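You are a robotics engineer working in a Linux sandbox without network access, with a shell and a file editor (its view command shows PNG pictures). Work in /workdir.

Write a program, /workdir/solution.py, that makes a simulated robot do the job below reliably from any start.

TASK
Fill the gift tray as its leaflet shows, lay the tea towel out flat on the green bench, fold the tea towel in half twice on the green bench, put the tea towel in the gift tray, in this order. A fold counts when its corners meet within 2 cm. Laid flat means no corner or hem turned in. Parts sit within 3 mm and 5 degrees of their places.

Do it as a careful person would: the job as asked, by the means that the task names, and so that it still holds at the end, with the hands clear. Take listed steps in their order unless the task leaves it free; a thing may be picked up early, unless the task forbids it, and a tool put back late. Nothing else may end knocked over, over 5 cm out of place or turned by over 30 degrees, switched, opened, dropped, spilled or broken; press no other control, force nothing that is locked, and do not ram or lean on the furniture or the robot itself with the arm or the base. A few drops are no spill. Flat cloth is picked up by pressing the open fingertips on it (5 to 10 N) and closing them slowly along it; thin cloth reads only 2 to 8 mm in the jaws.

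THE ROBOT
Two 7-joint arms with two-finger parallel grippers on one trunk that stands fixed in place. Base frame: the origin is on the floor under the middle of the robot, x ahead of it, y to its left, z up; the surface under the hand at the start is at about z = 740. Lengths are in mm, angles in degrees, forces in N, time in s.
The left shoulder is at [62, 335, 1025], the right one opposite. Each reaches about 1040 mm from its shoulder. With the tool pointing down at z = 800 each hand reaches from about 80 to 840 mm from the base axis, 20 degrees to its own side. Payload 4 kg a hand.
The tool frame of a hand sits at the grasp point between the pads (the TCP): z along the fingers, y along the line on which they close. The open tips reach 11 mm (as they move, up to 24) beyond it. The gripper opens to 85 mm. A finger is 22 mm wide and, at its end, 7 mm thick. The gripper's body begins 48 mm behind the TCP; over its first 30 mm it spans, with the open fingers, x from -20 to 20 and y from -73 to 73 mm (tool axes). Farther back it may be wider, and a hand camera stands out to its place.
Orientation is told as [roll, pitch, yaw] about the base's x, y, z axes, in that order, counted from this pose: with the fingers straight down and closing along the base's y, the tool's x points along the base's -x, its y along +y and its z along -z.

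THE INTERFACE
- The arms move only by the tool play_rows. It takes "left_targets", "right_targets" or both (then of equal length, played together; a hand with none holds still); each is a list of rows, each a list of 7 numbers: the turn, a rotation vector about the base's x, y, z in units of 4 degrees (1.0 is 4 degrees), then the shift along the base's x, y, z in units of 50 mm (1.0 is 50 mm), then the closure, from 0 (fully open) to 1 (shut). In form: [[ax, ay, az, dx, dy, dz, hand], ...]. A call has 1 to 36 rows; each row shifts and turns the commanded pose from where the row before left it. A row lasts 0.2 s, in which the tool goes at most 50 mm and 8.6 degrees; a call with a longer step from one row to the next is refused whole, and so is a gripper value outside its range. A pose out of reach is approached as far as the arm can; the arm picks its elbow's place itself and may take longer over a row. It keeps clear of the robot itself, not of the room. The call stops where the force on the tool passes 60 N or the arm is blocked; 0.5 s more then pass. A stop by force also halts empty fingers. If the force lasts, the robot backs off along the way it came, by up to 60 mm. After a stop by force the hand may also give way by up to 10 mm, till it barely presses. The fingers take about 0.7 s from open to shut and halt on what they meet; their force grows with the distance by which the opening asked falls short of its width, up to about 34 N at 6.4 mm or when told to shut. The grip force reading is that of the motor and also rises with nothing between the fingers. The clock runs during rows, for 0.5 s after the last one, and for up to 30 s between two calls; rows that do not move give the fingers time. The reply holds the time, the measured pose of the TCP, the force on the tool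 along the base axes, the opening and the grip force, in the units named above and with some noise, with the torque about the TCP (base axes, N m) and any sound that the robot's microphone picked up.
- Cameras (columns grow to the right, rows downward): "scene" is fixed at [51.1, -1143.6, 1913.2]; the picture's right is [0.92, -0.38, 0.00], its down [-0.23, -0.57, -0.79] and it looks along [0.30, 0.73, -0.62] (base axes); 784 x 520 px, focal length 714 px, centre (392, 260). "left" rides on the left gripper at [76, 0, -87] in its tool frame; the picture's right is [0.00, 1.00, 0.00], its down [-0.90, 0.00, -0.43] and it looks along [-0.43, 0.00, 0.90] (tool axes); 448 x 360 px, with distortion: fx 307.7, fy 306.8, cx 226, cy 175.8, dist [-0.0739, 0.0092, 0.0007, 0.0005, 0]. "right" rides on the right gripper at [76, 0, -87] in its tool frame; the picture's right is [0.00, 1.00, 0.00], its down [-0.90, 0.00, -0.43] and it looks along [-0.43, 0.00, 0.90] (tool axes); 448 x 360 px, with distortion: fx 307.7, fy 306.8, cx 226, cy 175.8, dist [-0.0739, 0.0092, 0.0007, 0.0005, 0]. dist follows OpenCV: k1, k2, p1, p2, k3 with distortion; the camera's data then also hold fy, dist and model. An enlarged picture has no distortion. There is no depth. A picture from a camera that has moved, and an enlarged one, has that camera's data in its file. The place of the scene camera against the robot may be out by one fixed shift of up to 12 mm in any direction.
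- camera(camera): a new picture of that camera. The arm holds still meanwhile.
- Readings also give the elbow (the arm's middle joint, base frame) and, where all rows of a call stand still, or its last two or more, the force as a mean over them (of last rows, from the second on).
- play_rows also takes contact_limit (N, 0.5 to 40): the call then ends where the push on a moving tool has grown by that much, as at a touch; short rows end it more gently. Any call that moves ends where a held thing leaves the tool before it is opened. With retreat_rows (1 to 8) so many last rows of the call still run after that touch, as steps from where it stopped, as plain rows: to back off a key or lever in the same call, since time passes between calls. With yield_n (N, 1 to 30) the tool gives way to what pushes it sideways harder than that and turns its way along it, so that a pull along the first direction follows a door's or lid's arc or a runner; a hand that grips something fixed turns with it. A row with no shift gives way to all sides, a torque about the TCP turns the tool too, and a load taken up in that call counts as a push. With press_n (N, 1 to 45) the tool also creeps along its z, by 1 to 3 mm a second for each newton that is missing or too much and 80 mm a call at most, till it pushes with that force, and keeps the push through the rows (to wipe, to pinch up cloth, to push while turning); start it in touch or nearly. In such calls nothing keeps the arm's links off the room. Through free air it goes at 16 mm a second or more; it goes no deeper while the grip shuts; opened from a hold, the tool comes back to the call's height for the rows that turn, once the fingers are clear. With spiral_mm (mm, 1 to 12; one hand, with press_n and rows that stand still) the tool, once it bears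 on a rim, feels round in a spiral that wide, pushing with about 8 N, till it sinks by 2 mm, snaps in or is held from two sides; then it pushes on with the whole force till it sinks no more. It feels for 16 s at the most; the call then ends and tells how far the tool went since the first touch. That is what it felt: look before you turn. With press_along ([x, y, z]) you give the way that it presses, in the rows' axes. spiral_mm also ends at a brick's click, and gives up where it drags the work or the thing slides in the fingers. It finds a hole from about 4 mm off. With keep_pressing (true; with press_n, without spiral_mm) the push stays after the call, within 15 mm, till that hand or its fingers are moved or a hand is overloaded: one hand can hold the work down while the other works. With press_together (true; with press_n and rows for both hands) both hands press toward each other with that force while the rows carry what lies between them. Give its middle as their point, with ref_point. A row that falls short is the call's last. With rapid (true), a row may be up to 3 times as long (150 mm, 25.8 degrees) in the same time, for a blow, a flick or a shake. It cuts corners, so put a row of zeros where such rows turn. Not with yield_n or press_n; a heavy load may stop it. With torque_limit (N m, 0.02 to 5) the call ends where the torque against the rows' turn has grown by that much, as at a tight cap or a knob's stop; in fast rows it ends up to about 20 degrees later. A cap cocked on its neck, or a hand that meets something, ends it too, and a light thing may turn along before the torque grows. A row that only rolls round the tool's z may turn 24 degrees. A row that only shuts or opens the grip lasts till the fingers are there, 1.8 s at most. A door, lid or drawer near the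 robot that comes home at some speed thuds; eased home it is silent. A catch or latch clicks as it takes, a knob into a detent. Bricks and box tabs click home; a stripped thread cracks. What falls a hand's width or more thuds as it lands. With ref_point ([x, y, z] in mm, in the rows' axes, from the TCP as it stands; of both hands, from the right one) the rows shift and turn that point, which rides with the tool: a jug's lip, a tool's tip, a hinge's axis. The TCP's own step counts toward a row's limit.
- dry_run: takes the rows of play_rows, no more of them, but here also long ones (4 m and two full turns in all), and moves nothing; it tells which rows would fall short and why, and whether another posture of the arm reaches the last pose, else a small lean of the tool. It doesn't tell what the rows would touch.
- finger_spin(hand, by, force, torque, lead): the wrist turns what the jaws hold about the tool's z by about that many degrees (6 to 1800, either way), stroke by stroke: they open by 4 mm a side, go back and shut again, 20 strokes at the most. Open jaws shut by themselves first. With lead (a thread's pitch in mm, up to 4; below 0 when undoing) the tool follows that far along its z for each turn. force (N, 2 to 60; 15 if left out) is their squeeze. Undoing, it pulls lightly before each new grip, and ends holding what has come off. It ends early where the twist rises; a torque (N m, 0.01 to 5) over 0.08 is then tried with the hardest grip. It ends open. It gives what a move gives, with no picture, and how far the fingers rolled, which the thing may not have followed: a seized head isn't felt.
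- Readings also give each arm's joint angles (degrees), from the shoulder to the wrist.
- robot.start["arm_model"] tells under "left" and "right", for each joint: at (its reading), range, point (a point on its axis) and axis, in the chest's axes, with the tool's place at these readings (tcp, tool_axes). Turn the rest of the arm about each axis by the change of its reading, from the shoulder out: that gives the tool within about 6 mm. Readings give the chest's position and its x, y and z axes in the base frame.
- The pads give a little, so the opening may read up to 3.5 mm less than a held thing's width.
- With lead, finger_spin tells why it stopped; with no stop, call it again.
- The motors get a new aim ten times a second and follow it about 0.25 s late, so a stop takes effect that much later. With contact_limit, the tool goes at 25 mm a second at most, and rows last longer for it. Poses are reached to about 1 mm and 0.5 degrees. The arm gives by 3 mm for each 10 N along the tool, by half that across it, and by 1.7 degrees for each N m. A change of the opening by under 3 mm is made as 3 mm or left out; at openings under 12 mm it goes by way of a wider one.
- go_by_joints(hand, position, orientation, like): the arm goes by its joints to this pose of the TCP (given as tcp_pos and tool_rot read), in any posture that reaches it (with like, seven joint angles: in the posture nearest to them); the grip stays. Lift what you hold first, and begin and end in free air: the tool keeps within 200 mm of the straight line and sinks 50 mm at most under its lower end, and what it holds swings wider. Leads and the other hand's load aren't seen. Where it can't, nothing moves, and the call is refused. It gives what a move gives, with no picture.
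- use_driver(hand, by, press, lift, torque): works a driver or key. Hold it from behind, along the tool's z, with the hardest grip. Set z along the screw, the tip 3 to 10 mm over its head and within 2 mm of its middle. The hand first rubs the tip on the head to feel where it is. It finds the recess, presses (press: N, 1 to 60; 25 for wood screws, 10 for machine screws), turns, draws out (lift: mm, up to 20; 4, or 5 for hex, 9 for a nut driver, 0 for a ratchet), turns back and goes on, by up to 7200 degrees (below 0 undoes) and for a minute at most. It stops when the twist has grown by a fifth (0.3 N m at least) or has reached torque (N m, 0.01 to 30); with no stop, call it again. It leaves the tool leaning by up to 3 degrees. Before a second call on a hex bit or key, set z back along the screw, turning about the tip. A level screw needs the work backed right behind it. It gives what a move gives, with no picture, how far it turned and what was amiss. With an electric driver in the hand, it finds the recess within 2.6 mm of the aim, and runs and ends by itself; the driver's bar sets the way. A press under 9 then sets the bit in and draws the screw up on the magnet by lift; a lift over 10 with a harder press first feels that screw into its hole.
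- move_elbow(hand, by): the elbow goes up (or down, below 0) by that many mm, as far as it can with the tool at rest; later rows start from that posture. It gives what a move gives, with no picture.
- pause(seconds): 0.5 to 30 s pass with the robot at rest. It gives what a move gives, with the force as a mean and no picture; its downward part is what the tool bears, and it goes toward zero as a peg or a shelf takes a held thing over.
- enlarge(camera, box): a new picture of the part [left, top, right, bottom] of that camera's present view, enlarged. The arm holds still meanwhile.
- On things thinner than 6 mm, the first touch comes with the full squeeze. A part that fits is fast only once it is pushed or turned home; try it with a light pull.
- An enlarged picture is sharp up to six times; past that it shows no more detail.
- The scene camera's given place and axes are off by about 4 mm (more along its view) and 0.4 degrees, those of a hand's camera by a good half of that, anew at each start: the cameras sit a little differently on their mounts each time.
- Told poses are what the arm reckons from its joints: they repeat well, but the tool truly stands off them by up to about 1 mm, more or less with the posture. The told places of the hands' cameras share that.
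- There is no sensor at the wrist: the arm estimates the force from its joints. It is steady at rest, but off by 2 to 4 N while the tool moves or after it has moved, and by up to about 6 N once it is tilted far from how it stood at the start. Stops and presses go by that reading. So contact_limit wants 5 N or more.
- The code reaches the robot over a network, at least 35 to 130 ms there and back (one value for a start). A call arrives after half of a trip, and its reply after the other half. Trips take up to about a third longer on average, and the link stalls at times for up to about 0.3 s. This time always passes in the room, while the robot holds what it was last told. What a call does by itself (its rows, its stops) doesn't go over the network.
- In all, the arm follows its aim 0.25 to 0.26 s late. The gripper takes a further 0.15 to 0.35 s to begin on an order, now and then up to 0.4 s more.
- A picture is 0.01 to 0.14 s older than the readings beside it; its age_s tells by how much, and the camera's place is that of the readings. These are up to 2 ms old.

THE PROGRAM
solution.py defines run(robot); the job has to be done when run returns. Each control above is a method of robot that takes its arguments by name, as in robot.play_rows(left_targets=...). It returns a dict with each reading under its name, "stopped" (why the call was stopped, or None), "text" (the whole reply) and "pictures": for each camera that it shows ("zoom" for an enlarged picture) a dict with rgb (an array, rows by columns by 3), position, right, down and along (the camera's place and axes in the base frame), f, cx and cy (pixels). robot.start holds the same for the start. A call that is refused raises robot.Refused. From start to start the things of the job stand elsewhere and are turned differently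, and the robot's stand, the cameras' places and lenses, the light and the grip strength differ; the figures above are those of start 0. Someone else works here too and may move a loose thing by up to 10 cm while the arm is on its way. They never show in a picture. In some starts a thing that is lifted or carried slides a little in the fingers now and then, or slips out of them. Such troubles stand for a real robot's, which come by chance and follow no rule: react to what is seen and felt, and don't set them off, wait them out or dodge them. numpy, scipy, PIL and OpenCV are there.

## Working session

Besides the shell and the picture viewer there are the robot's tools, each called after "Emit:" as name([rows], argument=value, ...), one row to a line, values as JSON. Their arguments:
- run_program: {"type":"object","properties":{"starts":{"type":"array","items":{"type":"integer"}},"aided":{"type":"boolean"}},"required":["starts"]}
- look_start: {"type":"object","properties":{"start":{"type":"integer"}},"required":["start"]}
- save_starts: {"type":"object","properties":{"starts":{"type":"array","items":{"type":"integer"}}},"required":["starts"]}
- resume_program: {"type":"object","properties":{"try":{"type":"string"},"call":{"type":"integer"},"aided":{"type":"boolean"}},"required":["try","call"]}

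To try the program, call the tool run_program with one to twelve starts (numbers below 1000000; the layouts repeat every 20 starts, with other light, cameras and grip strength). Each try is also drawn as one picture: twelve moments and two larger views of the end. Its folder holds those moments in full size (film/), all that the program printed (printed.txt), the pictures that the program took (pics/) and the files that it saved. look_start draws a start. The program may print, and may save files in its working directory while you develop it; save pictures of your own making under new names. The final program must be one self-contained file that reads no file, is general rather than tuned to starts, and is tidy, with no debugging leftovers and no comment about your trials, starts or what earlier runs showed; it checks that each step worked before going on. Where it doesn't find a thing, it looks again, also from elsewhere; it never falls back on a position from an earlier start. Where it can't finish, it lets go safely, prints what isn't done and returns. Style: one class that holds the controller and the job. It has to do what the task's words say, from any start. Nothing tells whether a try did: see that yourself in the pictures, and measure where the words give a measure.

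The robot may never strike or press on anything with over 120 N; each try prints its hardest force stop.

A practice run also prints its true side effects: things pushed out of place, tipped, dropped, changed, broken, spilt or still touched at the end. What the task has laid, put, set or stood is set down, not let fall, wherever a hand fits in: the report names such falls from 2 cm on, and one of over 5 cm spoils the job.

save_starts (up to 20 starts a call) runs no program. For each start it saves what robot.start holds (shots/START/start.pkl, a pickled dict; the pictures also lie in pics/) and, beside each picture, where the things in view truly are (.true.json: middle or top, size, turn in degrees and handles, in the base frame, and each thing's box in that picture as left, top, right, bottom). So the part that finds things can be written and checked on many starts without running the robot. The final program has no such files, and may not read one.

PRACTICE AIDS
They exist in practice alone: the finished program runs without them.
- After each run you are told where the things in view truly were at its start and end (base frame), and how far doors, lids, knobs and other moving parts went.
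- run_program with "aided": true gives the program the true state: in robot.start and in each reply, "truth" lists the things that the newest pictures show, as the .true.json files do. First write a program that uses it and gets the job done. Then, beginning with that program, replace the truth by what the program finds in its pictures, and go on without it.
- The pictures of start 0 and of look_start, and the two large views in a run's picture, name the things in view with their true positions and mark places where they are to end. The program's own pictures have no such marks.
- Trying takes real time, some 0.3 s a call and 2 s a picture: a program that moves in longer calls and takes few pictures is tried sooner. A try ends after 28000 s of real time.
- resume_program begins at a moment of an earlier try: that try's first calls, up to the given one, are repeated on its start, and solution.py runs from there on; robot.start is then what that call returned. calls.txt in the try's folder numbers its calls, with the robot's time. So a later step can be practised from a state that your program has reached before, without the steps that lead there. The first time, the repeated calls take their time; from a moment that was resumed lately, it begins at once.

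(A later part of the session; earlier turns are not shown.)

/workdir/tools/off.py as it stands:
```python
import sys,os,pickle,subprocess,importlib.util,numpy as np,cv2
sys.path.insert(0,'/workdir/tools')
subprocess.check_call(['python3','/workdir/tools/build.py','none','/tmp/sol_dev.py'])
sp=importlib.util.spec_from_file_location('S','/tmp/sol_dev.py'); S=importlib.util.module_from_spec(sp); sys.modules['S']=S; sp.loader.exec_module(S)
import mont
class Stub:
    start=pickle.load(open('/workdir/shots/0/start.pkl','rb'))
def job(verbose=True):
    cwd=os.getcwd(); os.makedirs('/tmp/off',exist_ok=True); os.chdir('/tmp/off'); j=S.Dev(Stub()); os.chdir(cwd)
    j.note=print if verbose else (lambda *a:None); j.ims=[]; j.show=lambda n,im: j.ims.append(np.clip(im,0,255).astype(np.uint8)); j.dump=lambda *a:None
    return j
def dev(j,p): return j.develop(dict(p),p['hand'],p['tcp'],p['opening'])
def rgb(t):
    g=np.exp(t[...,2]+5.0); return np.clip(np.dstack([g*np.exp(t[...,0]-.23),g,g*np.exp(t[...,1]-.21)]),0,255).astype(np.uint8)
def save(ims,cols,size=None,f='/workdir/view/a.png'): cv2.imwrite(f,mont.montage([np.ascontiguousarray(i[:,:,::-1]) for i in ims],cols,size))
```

View /workdir/view/7.png

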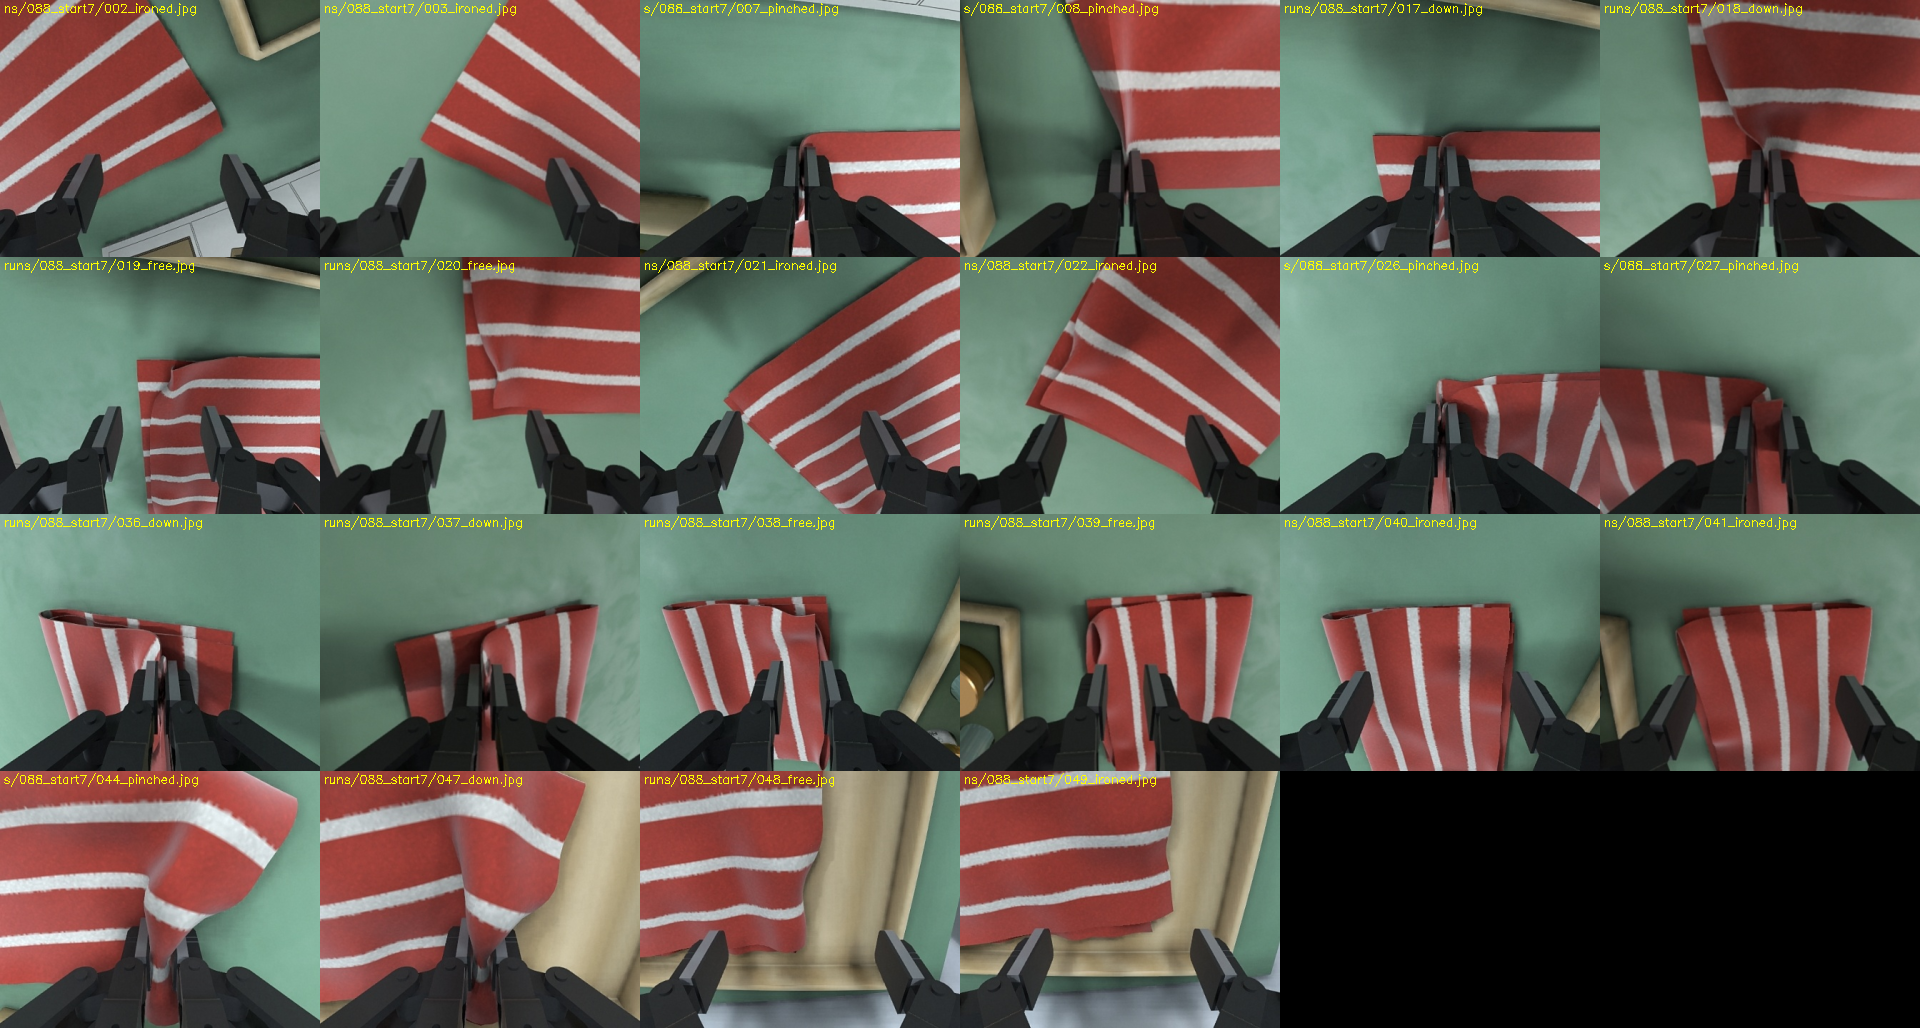

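```bash
cd /workdir; cat exp/t3.py exp/m7.py | cut -c1-220; for r in 078 081 082 083 084 085 086; do echo == $r; grep "^# R " runs/${r}_start7/log.txt | grep -e TRIAL -e "R free" -e "R pinched" -e "R down" -e "R view" | sed -e 's/^# R //' | cut -c1-150; done | head -90
```

```text
def nudge(j, hand, point, by, floor, force=6, yaw=None):
    j.closure[hand]=1.0
    att=j.leaning(j.upright(hand)[0] if yaw is None else yaw, np.clip((370.0-point[0])/5.0,0.0,25.0)*AHEAD)
    for h,step in ((60.0,40.0),(6.0,15.0)): j.move({hand:j.pose(j.at(point,floor+h),att)},step=step)
    j.play({hand:[]},still=3,press_n=force,press_along=[0.0,0.0,-1.0])
    j.debug_held('pressed',[])
    n=int(np.ceil(np.linalg.norm(by)/5.0))
    j.play_rows({hand:[[0,0,0,*(np.asarray(by)/n/50.0),0,1.0]]*n+[[0]*6+[1.0]]},press_n=force,press_along=[0.0,0.0,-1.0])
    j.debug_held('dragged',[hand])
    j.move({hand:(j.position(hand)+60.0*UP,None)},step=25.0)
    j.debug_held('free',[hand])
def iron(j, spots, floor, reach, force=8):
    """spots: hand -> (point, way, yaw)"""
    for h in spots: j.closure[h]=1.0
    for hh,step in ((60.0,40.0),(6.0,15.0)): j.move({h:j.pose(j.at(p,floor+hh),(yaw,0.0,0.0)) for h,(p,way,yaw) in spots.items()},step=step)
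    j.play({h:[] for h in spots},still=3,press_n=force,press_along=[0.0,0.0,-1.0])
    widths=np.linspace(0.0,reach,9)
    rows={h:[[0,0,0,*(more/2*way/50.0),(j.tip_length(w)-j.tip_length(w-more))/50.0,1.0-w/FULL_OPENING] for more,w in zip(np.diff(widths),widths[1:])] for h,(p,way,yaw) in spots.items()}
    for h in spots:
        rows[h]=[[0.0]*6+[r[-1]] for r in rows[h][:1]]+[[*a[:6],b[6]] for a,b in zip(rows[h],rows[h][1:]+rows[h][-1:])]
        j.closure[h]=rows[h][-1][-1]
    j.play_rows(rows,press_n=force,press_along=[0.0,0.0,-1.0])
    j.debug_held('ironed',list(spots))
    j.move({h:(j.position(h)+60.0*UP,None) for h in spots},step=25.0)
    j.debug_held('free',list(spots))
def spine_transfer(j, shape, depth=50.0, roll=5.0, held=48.0):
    j.steps.append('tray')
    a,b,c,d=corners=j.squared(shape)
    outward=j.unit(d-c); inward=-j.leftward(outward)
    grip=Grip(d,outward,np.linalg.norm(d-c)/2,inward,depth+10.0,depth,roll,-1.0)
    j.park('right'); j.raise_elbow()
    real=j.find_corner; j.find_corner=lambda h,g,reach=0: g
    j.pinch({'left':grip}); j.find_corner=real
    along=j.direction(j.tray[2]+90.0); along*=np.sign(along[0]); across=j.leftward(along)
    length,yaw=WIDTH/2-held,j.upright('left')[0]
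    def swing(foot,way,floor,stops):
        for angle,lean in stops:
            out,up=(length-4.0)*j.direction(angle)
            j.carry({'left':(j.at(foot-out*way,floor+up),j.leaning(yaw,lean*way))},step=18.0)
    foot=j.tip('left')[:2]+length*inward
    swing(foot,inward,BENCH+4.0,((25.0,5.0),(55.0,10.0)))
    j.carry({'left':(j.at(foot-20.0*inward,BENCH+length+115.0),None)},step=25.0,still=2)
    j.debug_held('packet',['left']); j.show('scene',j.call('camera',camera='scene')['pictures']['scene']['rgb'][100:460,150:598])
    j.raise_elbow()
    foot=j.tray_point(COMPARTMENT[0])+WIDTH/4*across
    yaw+=j.heading(across)-j.heading(inward)
    j.carry({'left':(j.at(foot-5*across,BENCH+length+115.0),j.leaning(yaw,-8.0*across))},step=25.0)
    j.raise_elbow()
    j.carry({'left':(j.at(foot,BENCH+length+25.0),None)},step=20.0,still=3)
    j.debug_held('packet over',['left'])
    swing(foot-8*across,across,BENCH+TRAY_FLOOR+6.0,((80.0,-8.0),(58.0,-8.0),(35.0,-4.0),(15.0,0.0)))
    j.carry({'left':(j.at(foot-(length+2)*across,BENCH+TRAY_FLOOR+10.0),(yaw,0,0))},step=12.0,still=1)
    j.debug_held('down',['left'])
    j.let_go(['left'],-across,40.0,[(on,up,1.0) for on,up in ((2,0),(5,1),(10,2),(15,3),(15,12),(15,30),(15,65))])
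    j.debug_held('free',['left'])
    j.view_tray()
def experiment(j):
    j.refind(); j.plan_bench(); j.steps.append('fold')
    shape=j.view_towel()
    a=j.squared(shape)[0]
    j.park('right')
    nudge(j,'left',a+(22,-42),(0,18),BENCH+8,yaw=90.0)
    iron(j,{'left':(a+(24,-75),np.array([0.0,1.0]),180.0)},BENCH+8,62.0)
    shape=j.view_towel()
    spine_transfer(j,shape)
def closeup(j, spots, tag):
    goals={}
    for hand,(point,yaw) in spots.items():
        att=np.array([yaw,-9.5,0.0]); lens=j.lens(hand,np.zeros(3),j.axes_of(att))
        goals[hand]=(point-180.0*lens['along']-lens['position'],att); j.closure[hand]=0.0
    j.move({h:(j.at(p,880.0),a) for h,(p,a) in goals.items()}); j.move(goals,still=2)
    for hand,(point,yaw) in spots.items():
        p=j.picture(hand,point,55.0)
        j.dump(tag,({k:v for k,v in p.items() if k not in ('tint','free')},dict(j.truth),j.bench_tint,point)); j.k-=1
        im=p['rgb'].copy(); t=j.truth.get('tea towel')
        for c in (t['own_corners'] if t else []):
            cv2.circle(im,tuple(int(v) for v in np.clip(j.project(p,np.array(c,float)),-999,999)),2,(255,255,0),1)
        j.show(tag,im)
    j.rise(880.0)
def experiment(j):
    j.refind(); j.plan_bench()
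    shape=j.view_towel(); j.is_folded(shape,0)
    j.smooth_towel(shape)
    shape=j.view_towel(); j.is_folded(shape,0)
    j.fold_first(shape)
    shape=j.view_towel(); j.is_folded(shape,1); j.note('R HALF',j.n)
    j.fold_second(shape)
    shape=j.view_towel(); j.is_folded(shape,2); j.note('R PACKET',j.n)
    j.put_in_tray(shape)
== 078
view TRUE [[314,100,756],[323,98,749],[313,96,741],[315,77,747]] open 0.26 top 766 d [12,20,25,13,16,23]
free 27 [0.0] [[337, 77, 802]] TRUE [[316,119,752],[324,114,748],[315,113,741],[315,99,747]] open 0.26 top 766 d [10,15,21,11,13,18]
free 34 [61.9] [[339, 57, 779]] TRUE [[319,128,752],[328,123,748],[318,122,741],[318,113,748]] open 0.26 top 766 d [11,11,16,12,13,14]
view TRUE [[319,128,752],[328,123,748],[318,122,741],[318,113,748]] open 0.26 top 766 d [11,11,16,12,13,14]
pinched 47 [3.6] [[417, 9, 742]] TRUE [[317,123,751],[326,119,748],[317,117,741],[317,107,748]] open 0.23 top 777 d [10,12,16,12,12,15]
down 61 [3.1] [[421, 314, 754]] TRUE [[335,434,752],[349,431,750],[332,362,745],[326,416,748]] open 0.21 top 788 d [14,54,21,71,72,28]
free 63 [40.4] [[420, 299, 819]] TRUE [[335,434,752],[349,431,750],[332,362,745],[326,416,748]] open 0.23 top 786 d [14,54,21,71,72,28]
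view TRUE [[335,434,752],[349,431,750],[332,362,745],[326,416,748]] open 0.23 top 786 d [14,54,21,71,72,28]
== 081
view TRUE [[292,150,750],[302,151,750],[290,150,741],[293,143,750]] open 0.27 top 763 d [10,12,7,15,9,12]
TRIAL 55 5 9
pinched 28 [6.5] [[335, 101, 745]] TRUE [[327,146,757],[333,149,751],[319,144,741],[328,137,756]] open 0.25 top 773 d [9,19,9,18,18,14]
free 33 [40.0] [[315, 104, 815]] TRUE [[310,152,750],[325,160,751],[312,158,741],[293,139,742]] open 0.27 top 767 d [17,27,23,17,11,39]
view TRUE [[310,152,750],[325,160,751],[312,158,741],[293,139,742]] open 0.27 top 767 d [17,27,23,17,11,39]
TRIAL 55 7 8
pinched 48 [3.6] [[340, 110, 746]] TRUE [[339,145,765],[337,161,750],[323,158,741],[339,136,753]] open 0.25 top 772 d [22,30,15,17,32,25]
free 53 [40.8] [[300, 114, 816]] TRUE [[299,155,742],[328,169,750],[316,167,741],[284,138,741]] open 0.28 top 766 d [33,43,23,15,21,55]
view TRUE [[299,155,742],[328,169,750],[316,167,741],[284,138,741]] open 0.28 top 766 d [33,43,23,15,21,55]
TRIAL 45 6 9
pinched 67 [3.6] [[321, 113, 743]] TRUE [[318,139,765],[327,168,750],[315,166,741],[321,128,749]] open 0.25 top 767 d [34,39,20,15,36,40]
free 72 [40.4] [[301, 117, 815]] TRUE [[294,156,741],[328,171,749],[317,171,741],[282,134,741]] open 0.28 top 766 d [38,51,25,14,27,60]
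view TRUE [[294,156,741],[328,171,749],[317,171,741],[282,134,741]] open 0.28 top 766 d [38,51,25,14,27,60]
TRIAL 55 5 0
pinched 86 [6.5] [[330, 118, 744]] TRUE [[329,146,745],[325,167,752],[314,168,741],[328,124,744]] open 0.26 top 766 d [22,46,22,16,27,44]
free 91 [39.6] [[310, 123, 815]] TRUE [[309,146,743],[323,171,750],[313,171,743],[296,132,741]] open 0.27 top 768 d [29,43,19,12,25,48]
view TRUE [[309,146,743],[323,171,750],[313,171,743],[296,132,741]] open 0.27 top 768 d [29,43,19,12,25,48]
TRIAL 55 5 9
pinched 106 [4.0] [[349, 127, 744]] TRUE [[349,134,751],[348,161,762],[336,170,746],[327,123,741]] open 0.26 top 782 d [29,48,27,22,39,48]
free 111 [40.0] [[311, 138, 815]] TRUE [[289,158,742],[319,167,765],[319,173,748],[284,123,741]] open 0.28 top 782 d [39,61,35,18,34,61]
== 082
view TRUE [[292,150,750],[302,151,750],[290,150,741],[293,143,750]] open 0.27 top 763 d [10,12,7,15,9,12]
pinched 28 [7.2] [[383, 38, 743]] TRUE [[291,145,750],[301,146,750],[290,144,741],[296,138,749]] open 0.22 top 777 d [10,12,9,14,9,9]
free 48 [22.3] [[429, 385, 826]] TRUE [[320,295,745],[348,267,745],[315,260,745],[345,306,745]] open 0.27 top 778 d [40,55,27,34,35,39]
view TRUE [[320,295,745],[348,267,745],[315,260,745],[345,306,745]] open 0.27 top 778 d [40,55,27,34,35,39]
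== 083
view TRUE [[292,150,750],[302,151,750],[290,150,741],[293,143,750]] open 0.27 top 763 d [10,12,7,15,9,12]
TRIAL 52 70 45
pinched 29 [4.0] [[349, 106, 745]] TRUE [[331,148,748],[333,150,748],[321,147,741],[332,139,748]] open 0.23 top 768 d [3,15,9,14,12,11]
down 43 [3.6] [[409, 41, 744]] TRUE [[391,84,741],[528,-20,741],[514,-8,745],[392,75,746]] open 0.26 top 791 d [172,148,10,19,154,166]
free 46 [65.5] [[377, 44, 792]] TRUE [[336,84,744],[520,-24,741],[502,-14,741],[332,73,750]] open 0.3 top 785 d [213,191,13,21,193,212]
view TRUE [[336,84,744],[520,-24,741],[502,-14,741],[332,73,750]] open 0.3 top 785 d [213,191,13,21,193,212]
TRIAL 62 80 45
== 084
view TRUE [[292,150,750],[302,151,750],[290,150,741],[293,143,750]] open 0.27 top 763 d [10,12,7,15,9,12]
TRIAL 82 72 45 4.0
pinched 26 [10.8] [[351, 106, 744]] TRUE [[342,137,764],[343,138,765],[345,141,741],[340,133,755]] open 0.21 top 782 d [2,17,10,24,24,12]
free 33 [84.8] [[317, 83, 784]] TRUE [[283,117,753],[279,120,754],[280,123,741],[276,109,746]] open 0.26 top 763 d [5,15,13,13,14,14]
view TRUE [[283,117,753],[279,120,754],[280,123,741],[276,109,746]] open 0.26 top 763 d [5,15,13,13,14,14]
TRIAL 84 100 45 0.0
pinched 45 [14.4] [[369, 85, 745]] TRUE [[352,116,756],[346,123,746],[347,125,741],[339,109,745]] open 0.19 top 784 d [14,18,18,5,18,16]
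free 52 [85.2] [[334, 84, 786]] TRUE [[287,115,755],[279,126,741],[281,124,741],[276,109,750]] open 0.21 top 791 d [20,18,13,3,18,19]
view TRUE [[287,115,755],[279,126,741],[281,124,741],[276,109,750]] open 0.21 top 791 d [20,18,13,3,18,19]
TRIAL 82 72 45 4.0
pinched 64 [7.6] [[337, 79, 744]] TRUE [[335,103,783],[319,105,744],[319,107,742],[338,108,770]] open 0.16 top 804 d [42,34,14,3,44,32]
free 71 [85.2] [[299, 85, 785]] TRUE [[311,119,771],[310,111,742],[298,127,741],[308,121,768]] open 0.19 top 798 d [30,29,5,20,34,28]
view TRUE [[311,119,771],[310,111,742],[298,127,741],[308,121,768]] open 0.19 top 798 d [30,29,5,20,34,28]
TRIAL 84 100 45 0.0
== 085
view TRUE [[292,150,750],[302,151,750],[290,150,741],[293,143,750]] open 0.27 top 763 d [10,12,7,15,9,12]
pinched 13 [13.7] [[350, 106, 743]] TRUE [[341,143,752],[342,144,759],[344,145,743],[341,137,755]] open 0.23 top 775 d [7,15,7,16,10,8]
down 21 [12.8] [[350, 105, 747]] TRUE [[338,141,758],[338,143,760],[342,142,743],[339,135,761]] open 0.22 top 786 d [3,20,7,17,16,8]
free 24 [85.2] [[314, 109, 785]] TRUE [[298,150,741],[311,158,751],[306,154,741],[299,140,743]] open 0.26 top 765 d [18,16,10,12,9,23]
== 086
view TRUE [[292,150,750],[302,151,750],[290,150,741],[293,143,750]] open 0.27 top 763 d [10,12,7,15,9,12]
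pinched 13 [5.5] [[332, 107, 745]] TRUE [[315,134,753],[322,135,755],[301,156,741],[328,139,766]] open 0.24 top 778 d [7,41,19,33,29,13]
down 31 [4.8] [[380, 377, 749]] TRUE [[364,393,758],[366,399,757],[470,352,745],[372,406,771]] open 0.22 top 782 d [6,115,20,115,114,17]
free 34 [84.8] [[339, 381, 786]] TRUE [[336,416,754],[338,421,758],[461,354,745],[337,412,754]] open 0.25 top 775 d [7,137,4,141,140,10]
view TRUE [[336,416,754],[338,421,758],[461,354,745],[337,412,754]] open 0.25 top 775 d [7,137,4,141,140,10]
```

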